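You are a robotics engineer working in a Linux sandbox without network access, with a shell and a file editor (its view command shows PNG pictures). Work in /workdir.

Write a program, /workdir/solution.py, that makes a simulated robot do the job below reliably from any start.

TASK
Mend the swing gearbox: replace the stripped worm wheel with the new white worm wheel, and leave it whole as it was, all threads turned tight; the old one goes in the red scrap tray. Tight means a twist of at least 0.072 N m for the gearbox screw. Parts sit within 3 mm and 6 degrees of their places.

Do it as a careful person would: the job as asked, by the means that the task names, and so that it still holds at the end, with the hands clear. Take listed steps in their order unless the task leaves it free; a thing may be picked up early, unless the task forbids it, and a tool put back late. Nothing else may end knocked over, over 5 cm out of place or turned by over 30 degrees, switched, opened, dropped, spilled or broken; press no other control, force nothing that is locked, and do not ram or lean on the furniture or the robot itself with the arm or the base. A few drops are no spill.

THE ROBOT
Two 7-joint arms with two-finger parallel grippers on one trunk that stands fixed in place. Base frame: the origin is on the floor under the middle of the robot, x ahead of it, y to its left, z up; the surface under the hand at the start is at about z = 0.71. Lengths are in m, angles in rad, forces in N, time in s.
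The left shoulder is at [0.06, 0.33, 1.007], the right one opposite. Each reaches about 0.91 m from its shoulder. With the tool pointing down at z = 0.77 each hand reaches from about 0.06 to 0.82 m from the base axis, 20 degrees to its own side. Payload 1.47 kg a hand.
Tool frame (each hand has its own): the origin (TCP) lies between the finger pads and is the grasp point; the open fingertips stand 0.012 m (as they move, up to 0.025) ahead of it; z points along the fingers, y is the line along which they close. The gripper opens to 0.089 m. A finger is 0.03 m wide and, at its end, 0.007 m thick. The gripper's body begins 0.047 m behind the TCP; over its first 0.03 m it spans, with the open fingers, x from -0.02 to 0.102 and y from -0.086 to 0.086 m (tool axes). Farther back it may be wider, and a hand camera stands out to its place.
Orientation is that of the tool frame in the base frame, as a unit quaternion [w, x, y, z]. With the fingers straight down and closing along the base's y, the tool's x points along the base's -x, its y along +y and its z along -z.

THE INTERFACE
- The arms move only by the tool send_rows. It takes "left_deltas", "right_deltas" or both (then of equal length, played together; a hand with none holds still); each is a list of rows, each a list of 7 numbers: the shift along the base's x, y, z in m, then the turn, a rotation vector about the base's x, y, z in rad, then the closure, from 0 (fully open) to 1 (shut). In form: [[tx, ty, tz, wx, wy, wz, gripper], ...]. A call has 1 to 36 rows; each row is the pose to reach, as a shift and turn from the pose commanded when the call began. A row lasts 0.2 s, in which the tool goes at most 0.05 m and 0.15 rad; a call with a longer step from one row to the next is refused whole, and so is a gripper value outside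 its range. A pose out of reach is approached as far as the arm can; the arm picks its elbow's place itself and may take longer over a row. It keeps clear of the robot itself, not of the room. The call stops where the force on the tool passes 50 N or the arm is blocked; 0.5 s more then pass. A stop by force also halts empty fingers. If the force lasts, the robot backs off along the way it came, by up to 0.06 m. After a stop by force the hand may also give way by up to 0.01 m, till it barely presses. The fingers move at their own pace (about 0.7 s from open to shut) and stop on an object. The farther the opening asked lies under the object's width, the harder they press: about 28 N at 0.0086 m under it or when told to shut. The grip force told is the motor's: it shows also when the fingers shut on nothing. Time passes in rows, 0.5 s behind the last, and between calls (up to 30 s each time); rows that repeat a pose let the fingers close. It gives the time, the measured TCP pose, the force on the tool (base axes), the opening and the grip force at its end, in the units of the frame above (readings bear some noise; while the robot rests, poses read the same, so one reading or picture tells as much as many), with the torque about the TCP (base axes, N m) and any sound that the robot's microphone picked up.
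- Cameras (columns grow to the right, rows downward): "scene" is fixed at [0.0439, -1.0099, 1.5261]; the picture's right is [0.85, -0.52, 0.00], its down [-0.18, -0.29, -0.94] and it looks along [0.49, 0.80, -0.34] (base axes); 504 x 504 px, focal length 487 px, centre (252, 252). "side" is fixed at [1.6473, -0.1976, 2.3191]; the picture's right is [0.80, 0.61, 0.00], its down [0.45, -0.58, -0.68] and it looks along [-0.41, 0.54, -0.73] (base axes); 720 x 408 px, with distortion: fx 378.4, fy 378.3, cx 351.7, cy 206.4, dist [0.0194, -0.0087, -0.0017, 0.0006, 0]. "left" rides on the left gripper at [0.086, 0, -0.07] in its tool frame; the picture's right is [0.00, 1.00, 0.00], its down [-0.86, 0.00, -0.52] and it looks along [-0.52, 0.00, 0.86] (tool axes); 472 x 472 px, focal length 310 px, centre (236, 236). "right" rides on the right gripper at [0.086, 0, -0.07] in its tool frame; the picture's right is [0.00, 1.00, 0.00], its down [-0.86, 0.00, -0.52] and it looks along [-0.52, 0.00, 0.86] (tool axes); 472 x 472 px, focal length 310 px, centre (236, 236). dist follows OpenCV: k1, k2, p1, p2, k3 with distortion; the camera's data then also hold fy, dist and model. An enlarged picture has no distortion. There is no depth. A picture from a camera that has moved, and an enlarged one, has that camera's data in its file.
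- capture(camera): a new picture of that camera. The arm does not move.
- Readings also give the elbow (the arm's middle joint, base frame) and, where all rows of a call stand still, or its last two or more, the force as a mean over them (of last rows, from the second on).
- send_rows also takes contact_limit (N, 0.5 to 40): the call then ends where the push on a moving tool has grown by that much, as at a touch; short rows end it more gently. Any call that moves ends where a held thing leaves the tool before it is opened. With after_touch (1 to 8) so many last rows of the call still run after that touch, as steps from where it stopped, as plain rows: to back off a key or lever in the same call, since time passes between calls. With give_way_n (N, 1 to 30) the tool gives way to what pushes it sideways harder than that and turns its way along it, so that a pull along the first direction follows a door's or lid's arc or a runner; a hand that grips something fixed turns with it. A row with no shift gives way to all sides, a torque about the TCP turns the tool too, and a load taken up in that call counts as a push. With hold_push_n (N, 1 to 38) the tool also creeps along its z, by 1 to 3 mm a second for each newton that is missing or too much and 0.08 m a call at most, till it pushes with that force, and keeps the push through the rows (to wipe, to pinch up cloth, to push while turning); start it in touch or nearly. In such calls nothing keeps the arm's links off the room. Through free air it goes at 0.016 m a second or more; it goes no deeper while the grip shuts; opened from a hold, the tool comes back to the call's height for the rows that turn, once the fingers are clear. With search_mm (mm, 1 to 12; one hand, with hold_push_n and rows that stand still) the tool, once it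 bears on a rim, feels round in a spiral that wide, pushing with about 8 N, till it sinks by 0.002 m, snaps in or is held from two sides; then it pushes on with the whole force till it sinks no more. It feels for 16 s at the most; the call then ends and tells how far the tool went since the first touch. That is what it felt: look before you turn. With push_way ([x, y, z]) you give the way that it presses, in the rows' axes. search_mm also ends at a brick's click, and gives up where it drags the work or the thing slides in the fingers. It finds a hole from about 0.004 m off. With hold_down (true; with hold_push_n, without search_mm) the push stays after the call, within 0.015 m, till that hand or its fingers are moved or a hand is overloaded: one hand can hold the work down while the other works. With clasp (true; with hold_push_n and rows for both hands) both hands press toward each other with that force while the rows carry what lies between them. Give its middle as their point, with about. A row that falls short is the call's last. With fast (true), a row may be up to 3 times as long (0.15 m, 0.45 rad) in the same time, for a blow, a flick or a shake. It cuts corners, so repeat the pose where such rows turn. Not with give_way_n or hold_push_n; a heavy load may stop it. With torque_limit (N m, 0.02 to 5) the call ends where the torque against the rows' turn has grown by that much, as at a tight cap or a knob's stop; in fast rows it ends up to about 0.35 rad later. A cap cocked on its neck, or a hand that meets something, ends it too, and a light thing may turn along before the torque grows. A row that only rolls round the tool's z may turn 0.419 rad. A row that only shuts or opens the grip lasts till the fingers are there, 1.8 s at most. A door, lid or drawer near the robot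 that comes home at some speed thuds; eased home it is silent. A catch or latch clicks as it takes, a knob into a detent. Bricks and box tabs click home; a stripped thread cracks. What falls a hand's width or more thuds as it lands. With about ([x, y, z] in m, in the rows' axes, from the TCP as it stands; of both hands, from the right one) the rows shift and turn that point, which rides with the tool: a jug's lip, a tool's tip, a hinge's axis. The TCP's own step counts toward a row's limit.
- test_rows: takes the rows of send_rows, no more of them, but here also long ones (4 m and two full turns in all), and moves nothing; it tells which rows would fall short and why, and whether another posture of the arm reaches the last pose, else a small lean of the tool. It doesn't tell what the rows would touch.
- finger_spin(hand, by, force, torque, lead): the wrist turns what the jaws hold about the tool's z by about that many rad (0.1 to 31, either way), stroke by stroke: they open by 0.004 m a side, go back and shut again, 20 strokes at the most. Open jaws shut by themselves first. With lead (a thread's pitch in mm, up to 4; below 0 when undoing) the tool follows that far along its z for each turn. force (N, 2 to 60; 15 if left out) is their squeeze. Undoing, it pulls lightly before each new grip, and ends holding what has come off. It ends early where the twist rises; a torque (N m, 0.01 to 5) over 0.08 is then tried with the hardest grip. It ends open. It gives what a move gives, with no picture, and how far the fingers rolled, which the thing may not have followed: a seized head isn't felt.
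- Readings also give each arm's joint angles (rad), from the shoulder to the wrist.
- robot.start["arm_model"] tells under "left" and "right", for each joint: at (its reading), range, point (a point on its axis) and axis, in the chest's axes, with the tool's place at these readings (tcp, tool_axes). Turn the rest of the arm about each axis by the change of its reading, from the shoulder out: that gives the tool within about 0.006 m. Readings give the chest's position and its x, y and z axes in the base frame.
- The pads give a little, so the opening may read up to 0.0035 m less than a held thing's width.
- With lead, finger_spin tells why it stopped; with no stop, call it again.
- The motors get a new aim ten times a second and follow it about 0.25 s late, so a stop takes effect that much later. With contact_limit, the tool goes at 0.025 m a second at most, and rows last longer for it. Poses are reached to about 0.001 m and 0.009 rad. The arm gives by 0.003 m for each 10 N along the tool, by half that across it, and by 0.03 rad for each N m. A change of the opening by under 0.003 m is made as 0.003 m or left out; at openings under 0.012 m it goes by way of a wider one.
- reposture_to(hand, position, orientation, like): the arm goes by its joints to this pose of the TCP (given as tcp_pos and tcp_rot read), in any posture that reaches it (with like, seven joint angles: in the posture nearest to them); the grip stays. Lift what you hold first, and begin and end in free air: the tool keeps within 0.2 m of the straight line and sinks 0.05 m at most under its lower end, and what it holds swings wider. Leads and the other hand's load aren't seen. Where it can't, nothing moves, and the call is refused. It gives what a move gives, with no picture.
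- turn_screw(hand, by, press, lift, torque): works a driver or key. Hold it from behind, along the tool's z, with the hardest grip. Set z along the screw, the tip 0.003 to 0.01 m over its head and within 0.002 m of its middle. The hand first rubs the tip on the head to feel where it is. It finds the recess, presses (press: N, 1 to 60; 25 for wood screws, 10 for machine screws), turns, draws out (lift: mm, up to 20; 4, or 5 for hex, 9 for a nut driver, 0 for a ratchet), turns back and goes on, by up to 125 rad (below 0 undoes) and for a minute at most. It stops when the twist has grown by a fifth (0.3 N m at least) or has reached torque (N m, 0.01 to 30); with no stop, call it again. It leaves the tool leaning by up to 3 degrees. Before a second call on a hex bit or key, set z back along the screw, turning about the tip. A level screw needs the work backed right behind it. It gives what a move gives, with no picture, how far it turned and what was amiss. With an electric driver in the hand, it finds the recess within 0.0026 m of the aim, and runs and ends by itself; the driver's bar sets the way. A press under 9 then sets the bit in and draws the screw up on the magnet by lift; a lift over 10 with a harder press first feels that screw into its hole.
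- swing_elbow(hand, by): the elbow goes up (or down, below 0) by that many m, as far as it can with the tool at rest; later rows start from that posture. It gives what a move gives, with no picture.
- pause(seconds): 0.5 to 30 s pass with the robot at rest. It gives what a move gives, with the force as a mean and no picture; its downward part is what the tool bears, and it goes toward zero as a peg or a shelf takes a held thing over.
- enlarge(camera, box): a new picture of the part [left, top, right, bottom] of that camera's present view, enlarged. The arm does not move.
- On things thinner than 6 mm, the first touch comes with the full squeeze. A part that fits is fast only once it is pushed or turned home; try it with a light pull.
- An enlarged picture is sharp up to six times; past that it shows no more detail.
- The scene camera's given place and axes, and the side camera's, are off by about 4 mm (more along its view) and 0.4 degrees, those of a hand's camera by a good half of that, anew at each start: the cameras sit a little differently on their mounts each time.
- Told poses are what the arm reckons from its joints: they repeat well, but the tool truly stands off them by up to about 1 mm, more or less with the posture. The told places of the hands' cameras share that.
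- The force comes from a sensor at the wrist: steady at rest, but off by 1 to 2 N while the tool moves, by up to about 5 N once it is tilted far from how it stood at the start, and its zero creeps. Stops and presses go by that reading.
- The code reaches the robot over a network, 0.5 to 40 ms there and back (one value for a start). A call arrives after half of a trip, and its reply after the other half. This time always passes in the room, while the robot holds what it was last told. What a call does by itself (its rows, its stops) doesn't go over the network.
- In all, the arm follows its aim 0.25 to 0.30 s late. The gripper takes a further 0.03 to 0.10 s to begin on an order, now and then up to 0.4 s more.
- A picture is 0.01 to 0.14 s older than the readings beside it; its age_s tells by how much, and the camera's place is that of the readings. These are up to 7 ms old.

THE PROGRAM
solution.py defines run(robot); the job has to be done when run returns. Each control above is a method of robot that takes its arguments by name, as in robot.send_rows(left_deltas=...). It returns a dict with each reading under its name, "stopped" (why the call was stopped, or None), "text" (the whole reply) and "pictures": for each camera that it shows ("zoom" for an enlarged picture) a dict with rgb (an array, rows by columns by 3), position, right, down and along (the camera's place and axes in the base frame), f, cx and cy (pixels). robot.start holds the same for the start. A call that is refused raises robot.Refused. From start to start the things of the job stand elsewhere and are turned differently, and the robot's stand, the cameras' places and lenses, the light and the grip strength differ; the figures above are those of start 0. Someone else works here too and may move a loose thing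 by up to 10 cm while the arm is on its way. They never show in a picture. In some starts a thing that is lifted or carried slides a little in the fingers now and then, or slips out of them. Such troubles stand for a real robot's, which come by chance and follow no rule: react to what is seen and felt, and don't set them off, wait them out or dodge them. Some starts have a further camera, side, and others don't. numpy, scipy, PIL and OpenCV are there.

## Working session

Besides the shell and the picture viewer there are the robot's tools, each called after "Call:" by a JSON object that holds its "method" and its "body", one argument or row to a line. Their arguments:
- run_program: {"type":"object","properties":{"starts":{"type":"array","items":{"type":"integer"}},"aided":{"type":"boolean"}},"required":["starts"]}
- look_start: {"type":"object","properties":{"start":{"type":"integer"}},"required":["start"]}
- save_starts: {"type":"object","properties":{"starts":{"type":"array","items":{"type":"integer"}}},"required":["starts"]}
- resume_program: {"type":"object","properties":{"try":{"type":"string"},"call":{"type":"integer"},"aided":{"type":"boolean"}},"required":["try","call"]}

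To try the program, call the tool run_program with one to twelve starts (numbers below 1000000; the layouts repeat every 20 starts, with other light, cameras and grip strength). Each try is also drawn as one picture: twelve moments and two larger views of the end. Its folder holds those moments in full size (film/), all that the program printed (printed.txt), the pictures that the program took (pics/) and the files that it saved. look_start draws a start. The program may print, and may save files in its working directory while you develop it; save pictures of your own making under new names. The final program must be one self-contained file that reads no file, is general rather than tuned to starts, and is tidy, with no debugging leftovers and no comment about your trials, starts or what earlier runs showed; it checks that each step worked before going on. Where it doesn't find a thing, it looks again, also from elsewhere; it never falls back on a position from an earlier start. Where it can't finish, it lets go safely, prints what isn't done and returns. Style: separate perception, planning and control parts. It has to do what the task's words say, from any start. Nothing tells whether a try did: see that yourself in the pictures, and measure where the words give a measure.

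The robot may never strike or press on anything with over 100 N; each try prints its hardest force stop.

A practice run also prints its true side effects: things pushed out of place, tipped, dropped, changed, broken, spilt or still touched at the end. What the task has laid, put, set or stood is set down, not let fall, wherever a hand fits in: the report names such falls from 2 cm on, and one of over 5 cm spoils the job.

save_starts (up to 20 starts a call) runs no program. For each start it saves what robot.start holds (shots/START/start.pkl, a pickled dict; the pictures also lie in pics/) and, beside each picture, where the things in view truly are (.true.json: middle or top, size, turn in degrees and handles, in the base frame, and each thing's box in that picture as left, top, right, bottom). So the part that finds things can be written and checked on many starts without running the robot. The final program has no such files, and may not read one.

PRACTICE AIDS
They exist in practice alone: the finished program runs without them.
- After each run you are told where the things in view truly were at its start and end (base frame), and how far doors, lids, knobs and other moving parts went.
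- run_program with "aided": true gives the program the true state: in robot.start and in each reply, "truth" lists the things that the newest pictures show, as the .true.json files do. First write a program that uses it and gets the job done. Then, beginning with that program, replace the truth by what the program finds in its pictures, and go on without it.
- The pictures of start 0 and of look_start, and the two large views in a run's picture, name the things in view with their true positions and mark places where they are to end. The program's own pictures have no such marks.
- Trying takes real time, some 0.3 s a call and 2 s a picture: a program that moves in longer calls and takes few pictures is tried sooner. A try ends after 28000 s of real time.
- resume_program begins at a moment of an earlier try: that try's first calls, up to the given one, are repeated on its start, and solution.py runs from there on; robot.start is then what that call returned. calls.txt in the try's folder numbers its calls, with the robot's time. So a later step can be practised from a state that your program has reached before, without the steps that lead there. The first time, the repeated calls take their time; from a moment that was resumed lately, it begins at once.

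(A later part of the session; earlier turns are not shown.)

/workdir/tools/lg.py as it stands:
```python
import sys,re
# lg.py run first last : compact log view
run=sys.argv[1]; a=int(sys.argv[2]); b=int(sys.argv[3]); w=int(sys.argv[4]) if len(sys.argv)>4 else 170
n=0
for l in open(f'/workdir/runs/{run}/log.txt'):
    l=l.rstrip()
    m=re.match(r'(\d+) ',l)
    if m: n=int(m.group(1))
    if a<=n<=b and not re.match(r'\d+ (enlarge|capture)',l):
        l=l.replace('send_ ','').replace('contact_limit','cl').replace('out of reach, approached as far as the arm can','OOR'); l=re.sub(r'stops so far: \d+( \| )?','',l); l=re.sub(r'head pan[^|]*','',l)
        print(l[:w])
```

View /workdir/tmp/g.png

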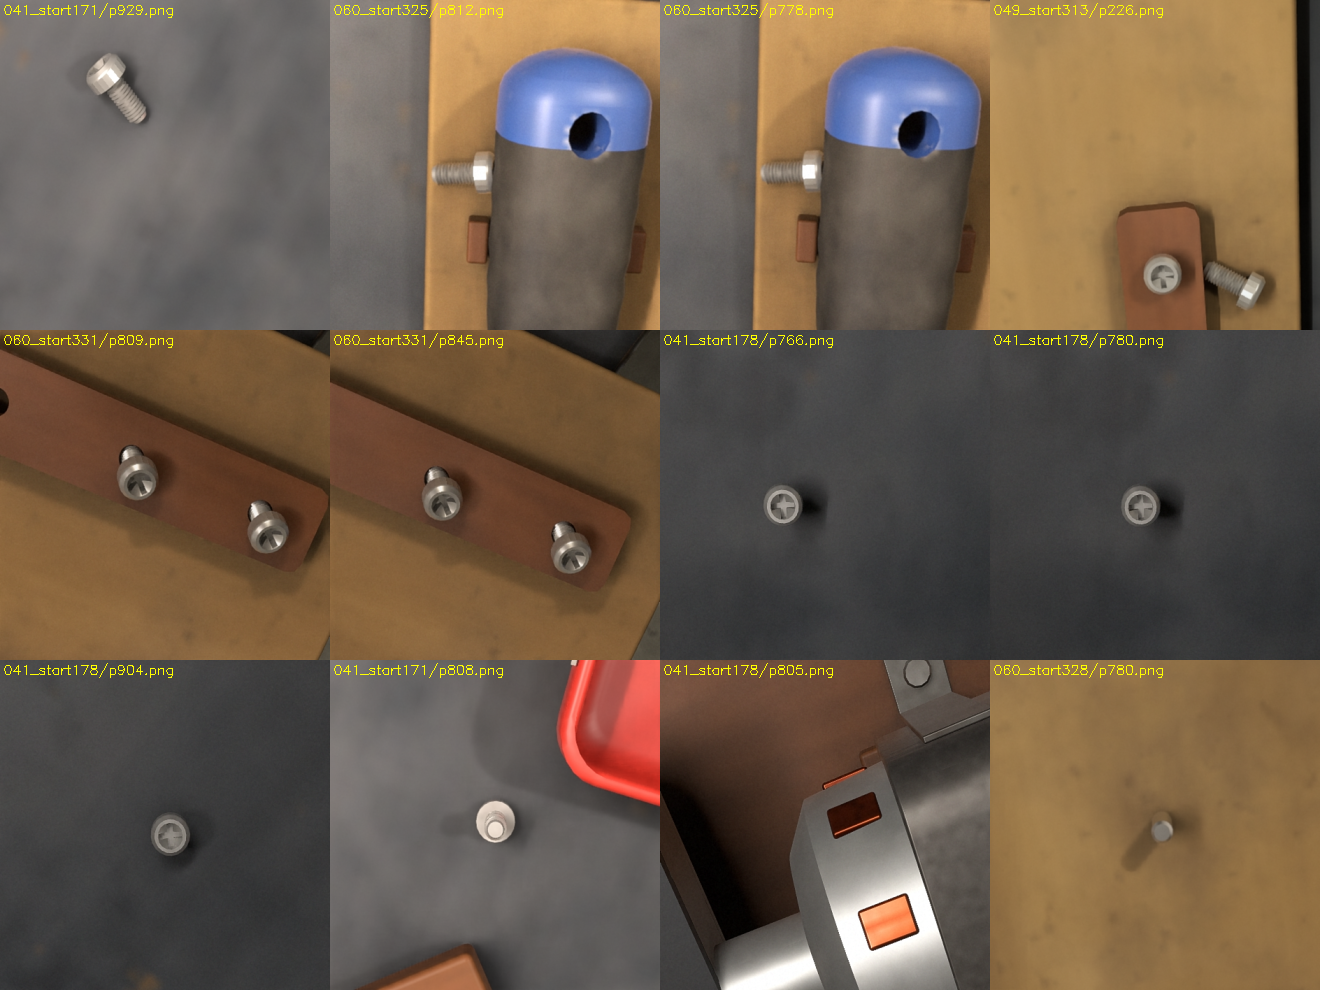

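```bash
cd /workdir && python tools/lg.py 060_start331 655 700 200 | grep -v "^>>" | cut -c1-200 | grep -v " l 0\.\|repos l\|find_pattern" | head -44; grep -n "truth gear board" runs/060_start331/log.txt | cut -c1-100
```

```text
655 1221 r 0.2682 0.0046 0.8795 h-2.927 F 0.0 0.5 0.0 Tz -0.01 o 0.0169 J 0.1 0.9 0.2 0.8 -2.51 n=7
656 1227 r 0.2688 0.0047 0.7546 h-2.929 F -0.4 0.5 -0.1 Tz -0.02 o 0.0169 J 0.2 0.8 -0.5 0.5 -1.98 n=4 cl=8
657 1230 r 0.2692 0.0045 0.7351 h-2.929 F 0.0 0.2 0.1 Tz -0.01 o 0.0169 J 0.2 0.7 -0.6 0.4 -1.91 n=14 cl=2 stopped in row 14 (right hand): touch
658 1231 r 0.2693 0.0047 0.7365 h-2.929 F 0.3 0.3 0.4 Tz -0.01 o 0.0169 J 0.2 0.7 -0.6 0.4 -1.91 n=1
659 1232 r 0.2692 0.0047 0.7364 h-2.929 F -0.1 0.5 0.3 Tz -0.01 o 0.0088 J 0.2 0.7 -0.6 0.4 -1.91 n=3
660 1234 r 0.2692 0.0043 0.766 h-2.929 F 0.4 0.6 -0.1 Tz -0.01 o 0.0088 J 0.1 0.9 -0.4 0.5 -2.03 n=4
661 1235 r 0.2689 0.0046 0.9097 h-2.929 F 0.0 0.3 0.0 Tz -0.01 o 0.0088 J 0.0 0.9 0.3 0.9 -2.58 n=4
662 1236 swing r 0.269 0.0046 0.9096 h-2.929 F -0.6 0.5 0.1 Tz 0.0 o 0.0088 J 0.3 0.7 0.2 0.9 -2.5 by=0.2 right hand OOR: row 1
663 1240 r 0.3297 -0.4205 1.0002 h1.177 F 0.1 0.5 -0.2 Tz 0.0 o 0.0088 J -0.5 0.2 0.1 1.3 -1.62 n=16
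664 1242 repos r 0.3299 -0.4207 1.0008 h0.511 F -0.3 0.0 0.1 Tz -0.01 o 0.0 J -0.5 0.1 0.1 1.3 -0.9  heard: thud | stopped (right hand): the held thing left the tool; the commanded pose is now the mea
665 test_rows r every row is in reach
666 1245 r 0.4057 -0.1058 0.8797 h-0.399 F 0.1 0.9 -0.3 Tz -0.01 o 0.0 J -0.6 1.2 0.2 0.8 0.79 n=11 heard: thud, thud
667 1247 r 0.4056 -0.1069 0.8382 h-0.397 F 0.0 0.7 0.0 Tz 0.0 o 0.0 J -0.8 1.3 -0.1 0.7 1.05 n=2 cl=8
668 1250 r 0.378 -0.096 0.8319 h-0.395 F 0.0 0.5 1.0 Tz -0.1 o 0.0 J -0.7 2.0 -1.0 0.8 2.65 n=10
669 1251 r 0.3777 -0.0955 0.8121 h-0.391 F 0.2 0.8 0.8 Tz -0.13 o 0.0 J -0.8 2.1 -1.0 0.7 2.69 n=3
## TROUBLE a screw has slipped from the hand
## truth screws [0.559, -0.421, 0.725] 0 [0.559, -0.389, 0.725] 0 [0.566, -1.162, 0.003] 77
673 1253 r 0.3776 -0.0956 0.8121 h-0.389 F 0.1 0.7 0.8 Tz -0.11 o 0.0 J -0.8 2.1 -1.0 0.7 2.69 n=3
677 1257 r 0.3778 -0.0953 0.9093 h-0.392 F 0.5 0.7 0.4 Tz -0.14 o 0.0 J -0.4 1.6 -1.1 0.9 2.49 n=3
678 1258 swing r 0.3777 -0.096 0.9094 h-0.396 F 0.5 0.7 0.7 Tz -0.15 o 0.0 J -0.6 1.8 -1.3 1.2 2.6 by=0.2 right hand OOR: row 1
679 1260 r 0.3294 -0.4197 0.9992 h-0.389 F 0.1 0.3 0.2 Tz -0.01 o 0.0 J -1.7 2.4 -1.0 2.2 1.24 n=10
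680 1264 repos r 0.3298 -0.4202 1.0003 h-0.323 F -0.1 0.5 0.3 Tz -0.01 o 0.0 J -0.3 0.0 0.0 1.3 -0.0
681 1267 r 0.3614 -0.1729 0.9136 h0.771 F -0.2 0.2 0.2 Tz -0.01 o 0.0 J 0.2 0.3 0.1 1.0 -0.41 n=10
## truth screws [0.559, -0.421, 0.725] 0 [0.559, -0.389, 0.725] 0
683 1271 r 0.5611 -0.3398 0.879 h-1.574 F 0.0 0.1 -0.1 Tz 0.0 o 0.0 J -0.4 0.4 -0.1 0.9 1.63 n=13
685 1273 r 0.5205 -0.361 0.8797 h-0.574 F -0.1 0.3 0.2 Tz -0.01 o 0.0 J -0.5 0.4 -0.0 0.8 0.54 n=7
687 1277 r 0.3324 -0.0784 0.8825 h-0.366 F -0.2 0.4 0.4 Tz -0.01 o 0.0 J -0.2 0.9 0.3 0.9 0.85 n=11
689 1279 r 0.3903 -0.1422 0.8821 h1.837 F -0.2 0.4 0.0 Tz -0.01 o 0.0 J 0.2 0.4 0.1 0.8 -1.4 n=10
## find_lying Lying(middle=([ 0.3709, -0.1057, 0.7817]), tilt=(1.3439035240356338), direction=(0.7722057748718059), score=0.5551263093948364)
691 1286 r 0.3569 -0.4052 0.8789 h-0.251 F 0.3 0.6 0.0 Tz -0.01 o 0.0 J -0.4 0.2 0.1 0.9 -0.09 n=12
692 1292 r 0.3579 -0.4043 0.7463 h-0.247 F 0.1 -0.1 0.2 Tz -0.01 o 0.0 J -0.5 0.2 -0.0 0.3 0.02 n=4 cl=8
693 1297 r 0.3579 -0.4042 0.7464 h-0.247 F 0.1 0.1 0.1 Tz -0.01 o 0.0889 J -0.5 0.2 -0.0 0.3 0.02 n=20
694 1298 r 0.3564 -0.4047 0.9096 h-0.247 F 0.0 0.3 0.1 Tz -0.01 o 0.0889 J -0.5 0.2 0.1 1.0 -0.1 n=5
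695 1300 r 0.3318 -0.2168 0.8826 h-0.743 F 0.2 0.1 0.3 Tz -0.01 o 0.0 J -0.3 0.7 0.5 1.0 0.76 n=7
697 1303 r 0.3625 -0.2984 0.8823 h1.455 F 0.0 0.2 0.1 Tz 0.0 o 0.0 J 0.1 0.0 0.0 0.9 -1.37 n=10
## find_lying Lying(middle=([ 0.3587, -0.2414, 0.715 ]), tilt=(1.3439035240356338), direction=(4.92395894262116), score=0.22162647545337677)
699 1307 r 0.3282 -0.25 1.0295 h2.739 F 0.2 0.1 0.0 Tz -0.01 o 0.0 J 0.4 -0.1 -0.0 1.4 -2.4 n=8
## find_oddments [([ 0.4535, -0.0521, 0.7145]), ([ 0.5715, -0.4291, 0.7145]), ([ 0.4225, -0.0731, 0.7145]), ([ 0.4175, -0.1141, 0.7145]), ([ 0.4505, -0.1091, 0.7145]), ([ 0.4655, -0.3151, 0.7145]), ([
6:## truth gear board [0.515, -0.34, 0.721] -90.0 0
1638:## truth gear board [0.345, -0.48, 0.721] -74.0 0
```

```bash
cd /workdir && python tools/lg.py 060_start337 66 92 200 | cut -c1-200 | grep -v " l 0\.\|repos l\|find_pattern\|>> let_go" | head -34; grep "truth cream" runs/060_start337/log.txt | cut -c1-100 | head
```

```text
66 105 r 0.4094 -0.0356 0.848 h-0.647 F 0.4 0.0 0.7 Tz 0.01 o 0.0216 J 0.4 0.3 -0.1 0.8 1.39 n=1 heard: pop
>> experiment>remove>fetch>take_off>pull_knob[knob]
>> experiment>remove>fetch>take_off>pull_knob>rest>rise[knob]
>> experiment>remove>fetch>take_off>pull_knob>rest[knob]
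>> experiment>remove>fetch>take_off>pull_knob>rest>reposture>arrange[knob]
>> experiment>remove>fetch>take_off>lift_off>touch[knob]
72 116 r 0.4097 -0.0357 0.8598 h-0.647 F 0.0 0.0 -0.1 Tz 0.0 o 0.0216 J 0.4 0.3 -0.0 0.8 1.38 n=8 cl=15
>> experiment>remove>fetch>take_off>lift_off>rise[knob]
73 117 r 0.4097 -0.0358 0.8726 h-0.647 F 0.1 0.4 0.0 Tz -0.01 o 0.0216 J 0.4 0.3 -0.0 0.8 1.37 n=2
>> experiment>remove>park>set_down>travel[knob]
74 119 r 0.512 -0.1262 0.8725 h-0.647 F -0.1 0.4 -0.2 Tz 0.01 o 0.0216 J 0.2 0.2 -0.0 0.9 1.11 n=9
75 123 r 0.5118 -0.1252 0.7931 h-0.647 F 0.2 0.6 0.2 Tz 0.01 o 0.0 J 0.3 0.2 -0.1 0.7 1.14 n=3 cl=8 stopped in row 3 (right hand): the held thing left the tool; the commanded pose is now the measured 
## TROUBLE what the right hand held has slipped from it
>> experiment
## truth cream pull knob [0.502, -0.121, 0.722] -1.0 82
## truth cream pull knob [0.505, -0.121, 0.721] 1.0 82
>> experiment>let_go>stay
79 125 r 0.5119 -0.1251 0.793 h-0.647 F 0.0 0.6 0.4 Tz 0.01 o 0.0 J 0.3 0.2 -0.1 0.7 1.14 n=3
>> experiment>let_go>rest>rise
>> experiment>let_go>rest
>> experiment>let_go>rest>reposture>arrange
>> experiment>let_go>rest>rise
83 129 r 0.5109 -0.1252 0.9095 h-0.647 F 0.1 0.9 -0.3 Tz 0.01 o 0.0 J 0.2 0.2 -0.0 1.0 1.1 n=3
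>> experiment>let_go>rest
84 132 r 0.331 -0.42 1.0007 h-0.647 F -0.1 0.6 0.2 Tz 0.02 o 0.0 J -0.1 -0.2 -0.1 1.3 0.46 n=9
>> experiment>let_go>rest>reposture>arrange
85 134 repos r 0.3301 -0.4195 0.9996 h-0.323 F -0.3 0.5 0.2 Tz 0.01 o 0.0 J -0.3 -0.0 -0.0 1.3 0.01
>> experiment>remove>fetch>pick_up>stand_up>locate_fallen>examine>travel[knob]
86 138 r 0.4711 -0.0996 0.8887 h-0.574 F 0.1 0.7 0.3 Tz 0.01 o 0.0 J -0.1 0.6 -0.1 0.9 1.16 n=12
>> experiment>remove>fetch>pick_up>stand_up>locate_fallen>examine[knob]
## truth cream pull knob [0.55, -0.141, 0.72] 165.0 78
>> experiment>remove>fetch>pick_up>stand_up>locate_fallen>examine>travel[knob]
88 140 r 0.5155 -0.1738 0.8893 h1.630 F -0.2 0.3 0.4 Tz 0.01 o 0.0 J -0.3 0.7 -0.1 0.9 -1.2 n=10
>> experiment>remove>fetch>pick_up>stand_up>locate_fallen>examine[knob]
## truth cream pull knob [0.41, -0.036, 0.823] -73.0 0
## truth cream pull knob [0.502, -0.121, 0.722] -1.0 82
## truth cream pull knob [0.505, -0.121, 0.721] 1.0 82
## truth cream pull knob [0.55, -0.141, 0.72] 165.0 78
## truth cream pull knob [0.366, -0.48, 0.725] -122.0 5
## truth cream pull knob [0.359, -1.662, 0.01] -142.0 78
```

```bash
cd /workdir && wc -l src/*.py && grep -n "^class \|^def \|    def " src/e_job.py src/d_control.py
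```

```text
   219 src/a_head.py
   392 src/b_sight.py
   312 src/c_plan.py
   272 src/d_control.py
  1133 src/e_job.py
   120 src/z_dev.py
  2448 total
src/e_job.py:7:class Standing:
src/e_job.py:18:class Scout:
src/e_job.py:27:    def __init__(self, left, right):
src/e_job.py:36:    def search(self, arm, name, near, recognise):
src/e_job.py:45:    def search_gearbox(self, near):
src/e_job.py:46:        def recognise(view):
src/e_job.py:61:    def search_part(self, arm, part, near):
src/e_job.py:62:        def recognise(view):
src/e_job.py:71:    def search_fallen(self, arm, part, near):
src/e_job.py:79:        def is_new(view, place):
src/e_job.py:83:        def recognise(view):
src/e_job.py:91:    def examine(self, arm, part, near):
src/e_job.py:102:    def make_out(self, views, part, near):
src/e_job.py:107:    def obstacles(self, part):
src/e_job.py:113:    def others(self, part):
src/e_job.py:117:    def lose(self, part, near):
src/e_job.py:121:    def sight_driver(self, near):
src/e_job.py:130:    def search_driver(self, near):
src/e_job.py:131:        def recognise(view):
src/e_job.py:137:    def search_tray(self, near):
src/e_job.py:140:    def survey(self):
src/e_job.py:165:    def choose_spot(self, part):
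src/e_job.py:167:        def room(thing):
src/e_job.py:175:    def marks(self):
src/e_job.py:180:    def sight(self, layout, marks, near, within, axis, heading):
src/e_job.py:187:    def sight_gearbox(self, near, axis, within, heading):
src/e_job.py:190:    def inspect(self, heading=None):
src/e_job.py:205:    def inspect_rack(self):
src/e_job.py:217:    def inspect_cover(self):
src/e_job.py:227:    def hover(self, arm, part, top, aside=0.0):
src/e_job.py:236:    def locate(self, arm, part):
src/e_job.py:251:    def locate_fallen(self, arm, part):
src/e_job.py:258:    def locate_driver(self):
src/e_job.py:272:class Gleaner:
src/e_job.py:278:    def __init__(self, scout):
src/e_job.py:283:    def next_pinch(self, arm, part, lying):
src/e_job.py:289:    def seize(self, arm, part, lying):
src/e_job.py:305:    def lean_heading(self, point, angle):
src/e_job.py:315:    def lean_over(self, point, heading, angle):
src/e_job.py:323:    def withdraw(self):
src/e_job.py:332:    def lay(self, xy, heading, angle=0.0):
src/e_job.py:341:    def turn_over(self, lying, pinch):
src/e_job.py:346:    def stand_up(self, part):
src/e_job.py:358:    def park(self):
src/e_job.py:370:class Fitter:
src/e_job.py:376:    def __init__(self, scout, gleaner):
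src/e_job.py:381:    def grasp(self, arm, part, top, heading):
src/e_job.py:393:    def grasp_on_spindle(self, part, heading):
src/e_job.py:400:    def check_hold(self, part):
src/e_job.py:410:    def pull_knob(self):
src/e_job.py:438:    def lift_off(self, part):
src/e_job.py:451:    def take_off(self, part):
src/e_job.py:459:    def pick_up(self, arm, part):
src/e_job.py:475:    def fetch(self, arm, part):
src/e_job.py:489:    def set_down(self, xy, floor):
src/e_job.py:507:    def park(self):
src/e_job.py:521:    def square_cover(self):
src/e_job.py:532:    def put_on(self, part):
src/e_job.py:552:    def release(self, part):
src/e_job.py:556:    def remove(self, part):
src/e_job.py:560:    def mount(self, part):
src/e_job.py:565:    def mount_cover(self):
src/e_job.py:579:    def mount_knob(self):
src/e_job.py:595:    def scrap(self, part):
src/e_job.py:626:class Screwdriver:
src/e_job.py:634:    def __init__(self, scout):
src/e_job.py:641:    def neck(self):
src/e_job.py:644:    def is_in(self, arm):
src/e_job.py:647:    def lift(self, place, heading, lean):
src/e_job.py:661:    def lay(self, *grip):
src/e_job.py:669:    def tidy(self):
src/e_job.py:685:    def hand_to_left(self):
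src/e_job.py:704:    def withdraw_left(self):
src/e_job.py:709:    def take_from_left(self, from_behind):
src/e_job.py:720:    def fetch(self):
src/e_job.py:729:    def put_down(self):
src/e_job.py:743:    def tip_place(self):
src/e_job.py:746:    def bring_tip(self, goal, heading, dwell=0):
src/e_job.py:750:    def raise_tip(self):
src/e_job.py:753:    def carry_tip(self, goal, heading):
src/e_job.py:758:    def measure_tip(self, heading):
src/e_job.py:776:    def aim_at(self, screw):
src/e_job.py:790:    def loosen(self, screw):
src/e_job.py:795:    def tighten(self, screw):
src/e_job.py:811:class Screws:
src/e_job.py:814:    def __init__(self, scout, fitter, driver):
src/e_job.py:820:    def sight(self, screw):
src/e_job.py:828:    def close_in(self, screw):
src/e_job.py:839:    def stroke(self, low, way):
src/e_job.py:852:    def spin(self, screw, way, strokes):
src/e_job.py:867:    def undo(self, screw):
src/e_job.py:881:    def draw_out(self, screw):
src/e_job.py:897:    def pluck(self, screw):
src/e_job.py:909:    def lose(self, screw, near):
src/e_job.py:916:    def is_in_hole(self, screw):
src/e_job.py:929:    def shake_out(self):
src/e_job.py:937:    def seize_fallen(self):
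src/e_job.py:950:    def retrieve(self, screw):
src/e_job.py:968:    def touch_tip(self):
src/e_job.py:977:    def feel_in(self, shift, depth):
src/e_job.py:986:    def insert(self, hole, depth, beside, heading):
src/e_job.py:1000:    def park(self):
src/e_job.py:1011:    def take_out(self, screw):
src/e_job.py:1019:    def put_in(self, screw):
src/e_job.py:1032:    def run_down(self, screw):
src/e_job.py:1043:    def tighten(self):
src/e_job.py:1061:class Job:
src/e_job.py:1064:    def __init__(self, robot):
src/e_job.py:1073:    def steps(self):
src/e_job.py:1093:    def survey(self):
src/e_job.py:1098:    def tried(self, action):
src/e_job.py:1107:    def let_go(self):
src/e_job.py:1115:    def attempt(self, step):
src/e_job.py:1122:    def run(self, steps):
src/e_job.py:1131:def run(robot):
src/d_control.py:6:class Arm:
src/d_control.py:15:    def __init__(self, robot, side):
src/d_control.py:25:    def read(self, reply):
src/d_control.py:36:    def measured(self):
src/d_control.py:45:    def sync(self):
src/d_control.py:48:    def pose(self, place=None, heading=None, lean=None, gap=None):
src/d_control.py:55:    def interpolate(self, route, step):
src/d_control.py:67:    def rows(self, poses):
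src/d_control.py:78:    def can_follow(self, route):
src/d_control.py:81:    def follow(self, route, step=0.04, steady=False, **options):
src/d_control.py:109:    def move(self, place=None, heading=None, lean=None, gap=None, dwell=0, step=0.04, **options):
src/d_control.py:112:    def rise(self, z, step=0.04):
src/d_control.py:115:    def stay(self, count, **options):
src/d_control.py:121:    def grip(self, gap):
src/d_control.py:125:    def touch(self, goal, force, slow=0.011):
src/d_control.py:140:    def feel_down(self, z, force, play, borne=True, rings=2):
src/d_control.py:158:    def bear(self, way, force):
src/d_control.py:164:    def feel_top(self, top, heading):
src/d_control.py:171:    def press(self, force, sound):
src/d_control.py:179:    def draw_up(self, distance, force, step):
src/d_control.py:189:    def pull(self):
src/d_control.py:193:    def travel(self, place, heading, height=CRUISE, gap=None):
src/d_control.py:212:    def rest(self):
src/d_control.py:232:    def unwind(self, posture):
src/d_control.py:239:    def reposture(self, place, axes, like):
src/d_control.py:244:    def arrange(self, control, **options):
src/d_control.py:254:    def laden(self):
src/d_control.py:257:    def holds(self, width, play=0.0025):
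src/d_control.py:260:    def turn_screw(self, **options):
src/d_control.py:265:    def look(self, point=None, radius=None):
```

```bash
cd /workdir && cat tmp/x8.py && cat src/a_head.py
```

```text
NAMES={'knob':'cream pull knob','cover':'black gearbox cover','collar':'brass clutch collar','stripped wheel':'stripped worm wheel','white wheel':'white worm wheel','screw':'gearbox screw'}
def let_fall(job,xy,z):
    arm=job.right; arm.travel(at(xy,z),nearest_heading('right',xy,arm.heading))
    arm.follow([arm.pose(at(xy+[0.02,0],z)),arm.pose(at(xy+[0.04,0],z),gap=0.06),arm.pose(at(xy+[0.05,0],z),gap=0.06)]); arm.grip(0)
def experiment(job,robot):
    attempt=lambda f: any(job.tried(f) or job.let_go() for _ in range(ATTEMPTS))
    job.run(job.steps()[:9])
    for part in (NEW_WHEEL,KNOB,COLLAR):
        if attempt(lambda: job.fitter.fetch(job.right,part)):
            let_fall(job,job.scout.spots[OLD_WHEEL]-[0.03,0],0.87); job.let_go()
            robot.note('DROPPED',part.name); n=robot.n
            ok=attempt(lambda: (job.fitter.fetch(job.right,part),job.fitter.park()))
            print(part.name,'recovered' if ok else 'LOST',n,robot.n,[(t['centre'],t['tilt']) for t in robot.truth if t['name']==NAMES[part.name]])
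            if not ok: return True
    job.run(job.steps()[9:12])
    for k in (0,1,2):
        if attempt(lambda: job.screws.pluck(k)):
            let_fall(job,job.scout.spots[COVER]-[0.03,0],0.87); job.let_go(); n=robot.n
        ok=attempt(lambda: job.screws.put_in(k)); print('screw',k,ok,n,robot.n)
        if not ok: return True
    job.run(job.steps()[15:18])
    return True
"""Mend the swing gearbox of a pedestal fan: swap its stripped worm wheel for the new one.

The right hand takes the gearbox apart and builds it up again. The left hand holds the motor
down while the knob is pulled, brings the old wheel to the tray, and holds the screwdriver while
the right hand changes its grip on it.
"""
from contextlib import suppress
from dataclasses import dataclass, replace
from functools import partial
from itertools import permutations, product

import cv2
import numpy as np
from scipy.optimize import least_squares
from scipy.spatial.transform import Rotation

# ---------------------------------------------------------------------------------------------
# Geometry
# ---------------------------------------------------------------------------------------------

UP = np.array([0.0, 0.0, 1.0])


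class Unfinished(Exception):
    """A step of the job could not be done."""


class Slipped(Unfinished):
    """What the hand was to hold is not, or no longer, between its fingers."""


class Missing(Unfinished):
    """A thing is not where it was looked for."""


class OutOfReach(Unfinished):
    """The arm, in the posture that it has, does not get to a pose."""


def wrap(angle):
    return (angle + np.pi) % (2 * np.pi) - np.pi


def unit(angle):
    return np.array([np.cos(angle), np.sin(angle)])


def bearing(vector):
    return float(np.arctan2(vector[1], vector[0]))


def length(vector):
    return float(np.linalg.norm(vector))


def at(xy, z):
    return np.array([xy[0], xy[1], z])


def turn(rotation_vector):
    return Rotation.from_rotvec(rotation_vector).as_matrix()


def tool_axes(heading, lean=(0, 0, 0)):
    """Axes of a tool that points down, camera side toward heading, and is then turned by lean."""
    c, s = unit(heading)
    return turn(lean) @ np.array([[c, s, 0], [s, -c, 0], [0, 0, -1.0]])


def lean_towards(direction, angle):
    """The lean that brings the wrist toward a compass direction."""
    return angle * at(unit(direction + np.pi / 2), 0)


# ---------------------------------------------------------------------------------------------
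# The shapes of the hand and of the work (m)
# ---------------------------------------------------------------------------------------------

FULL_GAP = 0.089
FINGERTIP = 0.0248
FINGER_WIDTH = 0.03
FINGER_BOXES = np.array([[[-0.015, -0.008, 0.012], [0.015, 0.008, FINGERTIP]],
                         [[-0.015, -0.014, -0.005], [0.015, 0.014, 0.012]],
                         [[-0.015, -0.035, -0.047], [0.015, 0.035, -0.005]]])
BODY_BOXES = np.array([[[-0.02, -0.086, -0.077], [0.102, 0.086, -0.047]],
                       [[-0.045, -0.086, -0.3], [0.102, 0.086, -0.077]]])
CAMERA_PLACE = np.array([0.086, 0.0, -0.07])
CAMERA_AXES = np.array([[0, 1, 0], [-0.856, 0, -0.517], [-0.517, 0, 0.856]])
CHEST = 1.007
SHOULDERS = {"left": np.array([0.06, 0.33]), "right": np.array([0.06, -0.33])}

TABLE = 0.71
BOARD_TOP = TABLE + 0.008
FOOT_TOP = TABLE + 0.014
TRAY_FLOOR = TABLE + 0.004
HOUSING_TOP = TABLE + 0.063
SPINDLE_TOP = TABLE + 0.113
PLATE = 0.0037
PLATE_TOP = HOUSING_TOP + PLATE
PLATE_EDGE = 0.038
HEAD = 0.0036
HEAD_TOP = PLATE_TOP + HEAD
PITCH = 0.0007
THREAD = 0.005
RACK_TOP = BOARD_TOP + 0.007
SCREW_LAYOUT = np.array([[0.030, 0.031], [-0.030, 0.031], [-0.030, -0.031]])
MOTOR_CORNERS = np.array([[0.027, 0.022], [0.027, -0.022]])
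RACK_LAYOUT = np.array([[-0.032, 0], [0, 0], [0.032, 0]])
DRIVER_AXIS = TABLE + 0.0235
DRIVER_SLOPE = np.radians(3.4)
HANDLE_WIDTH = 0.029
HANDLE_GAP = 0.052
SHAFT_RADIUS = 0.003
DRIVER_REACH = 0.176

# Upright boxes as (along, across, half the length, half the width, top, whether a part can lie on it).
# Those of the motor count from the spindle, the others from the screwdriver's butt.
MOTOR_BLOCKS = ((0.05, 0, 0.1, 0.055, FOOT_TOP, True),
                (0, 0, 0.039, 0.038, PLATE_TOP, True),
                (0, 0, 0.0135, 0.0135, TABLE + 0.126, False),
                (0.085, -0.016, 0.037, 0.034, TABLE + 0.088, False),
                (0.09, -0.016, 0.06, 0.008, TABLE + 0.06, False))
BOARD_BLOCKS = ((0.102, 0.048, 0.1125, 0.08, BOARD_TOP, True),
                (0.152, 0.093, 0.045, 0.009, RACK_TOP, True))
DRIVER_BLOCKS = ((0.055, 0, 0.055, 0.016, DRIVER_AXIS + 0.016, False),
                 (0.155, 0, 0.05, 0.006, DRIVER_AXIS, False))
EASEL_BLOCKS = tuple((-0.14, 0.25 + 0.65 * height, 0.21, 0.1, TABLE + height + 0.03, False)
                     for height in np.arange(0, 0.25, 0.03))

WHOLE, FAR, NEAR = 0, 1, -1
EITHER, BRIGHT, DARK = 0, 1, -1


@dataclass(frozen=True)
class Rim:
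    """A circular edge: how far under the top it lies, which half shows, how its inside looks."""
    radius: float
    drop: float = 0.0
    arc: int = WHOLE
    shade: int = EITHER


@dataclass(frozen=True)
class Shape:
    """A turned part's outline as (height, radius) steps, and the tilts at which it can lie.

    Heights count from the middle of its widest stretch, which is where a fallen part is gripped.
    """
    outline: tuple
    tilts: tuple

    @property
    def width(self):
        return 2 * max(radius for _, radius in self.outline)

    @property
    def thickness(self):
        return 2 * max(height for height, radius in self.outline if 2 * radius == self.width)

    def extent(self, angle):
        """How far the part reaches from its middle in a direction that makes an angle with its foot end."""
        return max(radius * np.sin(angle) - height * np.cos(angle) for height, radius in self.outline)


def shape(outline_mm, tilts_degrees):
    return Shape(tuple((height / 1000, radius / 1000) for height, radius in outline_mm),
                 tuple(np.radians(tilts_degrees)))


@dataclass(frozen=True)
class Part:
    """A part of the gearbox: its size, how deep the fingers take it, and where its foot sits."""
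    name: str
    height: float
    width: float
    depth: float
    seat: float
    colour: str
    rims: tuple
    shape: Shape = None
    slack: float = 0.016

    @property
    def hang(self):
        """How far the foot hangs under the grasp point."""
        return FINGERTIP + self.height - self.depth

    @property
    def open_gap(self):
        return self.width + self.slack

    @property
    def clear(self):
        """The height of the grasp point at which the foot passes well over the spindle."""
        return SPINDLE_TOP + 0.018 + self.hang


WHEEL_RIMS = (Rim(0.0074), Rim(0.003, shade=DARK))
WHEEL_SHAPE = shape([(-9.5, 7.3), (-5, 7.3), (-5, 14), (5, 14), (5, 7.4), (26.5, 7.4)], [0, 33, 108, 180])
KNOB = Part("knob", 0.026, 0.0216, 0.019, TABLE + 0.100, "white",
            (Rim(0.009, shade=BRIGHT), Rim(0.0109, 0.0023, shade=BRIGHT)),
            shape([(-19, 7.6), (-7, 7.6), (-4.7, 10.9), (4.7, 10.9), (7, 9)], [0, 78, 90, 180]))
COVER = Part("cover", 0.031, 0.0268, 0.017, HOUSING_TOP, "grey",
             (Rim(0.0135), Rim(0.0029, shade=DARK)))
COLLAR = Part("collar", 0.010, 0.0187, 0.0088, TABLE + 0.080, "yellow",
              (Rim(0.0095), Rim(0.003, 0.0003)),
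              shape([(-5, 9.5), (5, 9.5)], [0, 90]))
OLD_WHEEL = Part("stripped wheel", 0.036, 0.0145, 0.015, TABLE + 0.044, "yellow", WHEEL_RIMS, WHEEL_SHAPE)
NEW_WHEEL = Part("white wheel", 0.036, 0.0145, 0.015, TABLE + 0.044, "white", WHEEL_RIMS, WHEEL_SHAPE)
SCREW = Part("screw", 0.015, 0.0087, 0.006, HEAD_TOP + THREAD - 0.015, "grey",
             (Rim(0.0036, shade=BRIGHT), Rim(0.0027, shade=DARK),
              Rim(0.0045, 0.001, FAR, BRIGHT), Rim(0.0045, HEAD, NEAR)),
             shape([(-12.4, 1.9), (-11.6, 2.5), (-1.5, 2.5), (-1.5, 4.5), (1.5, 4.5), (2.6, 3.6)], [77, 180]),
             slack=0.0065)
HELD_SCREW = replace(SCREW, rims=(Rim(0.0045, 0.001, FAR), Rim(0.0028)))
THREADED_HOLE = (Rim(0.0024, shade=DARK),)
PLAIN_HOLE = (Rim(0.0028, shade=DARK),)
COVERED_HOLE = (Rim(0.0028),)
```

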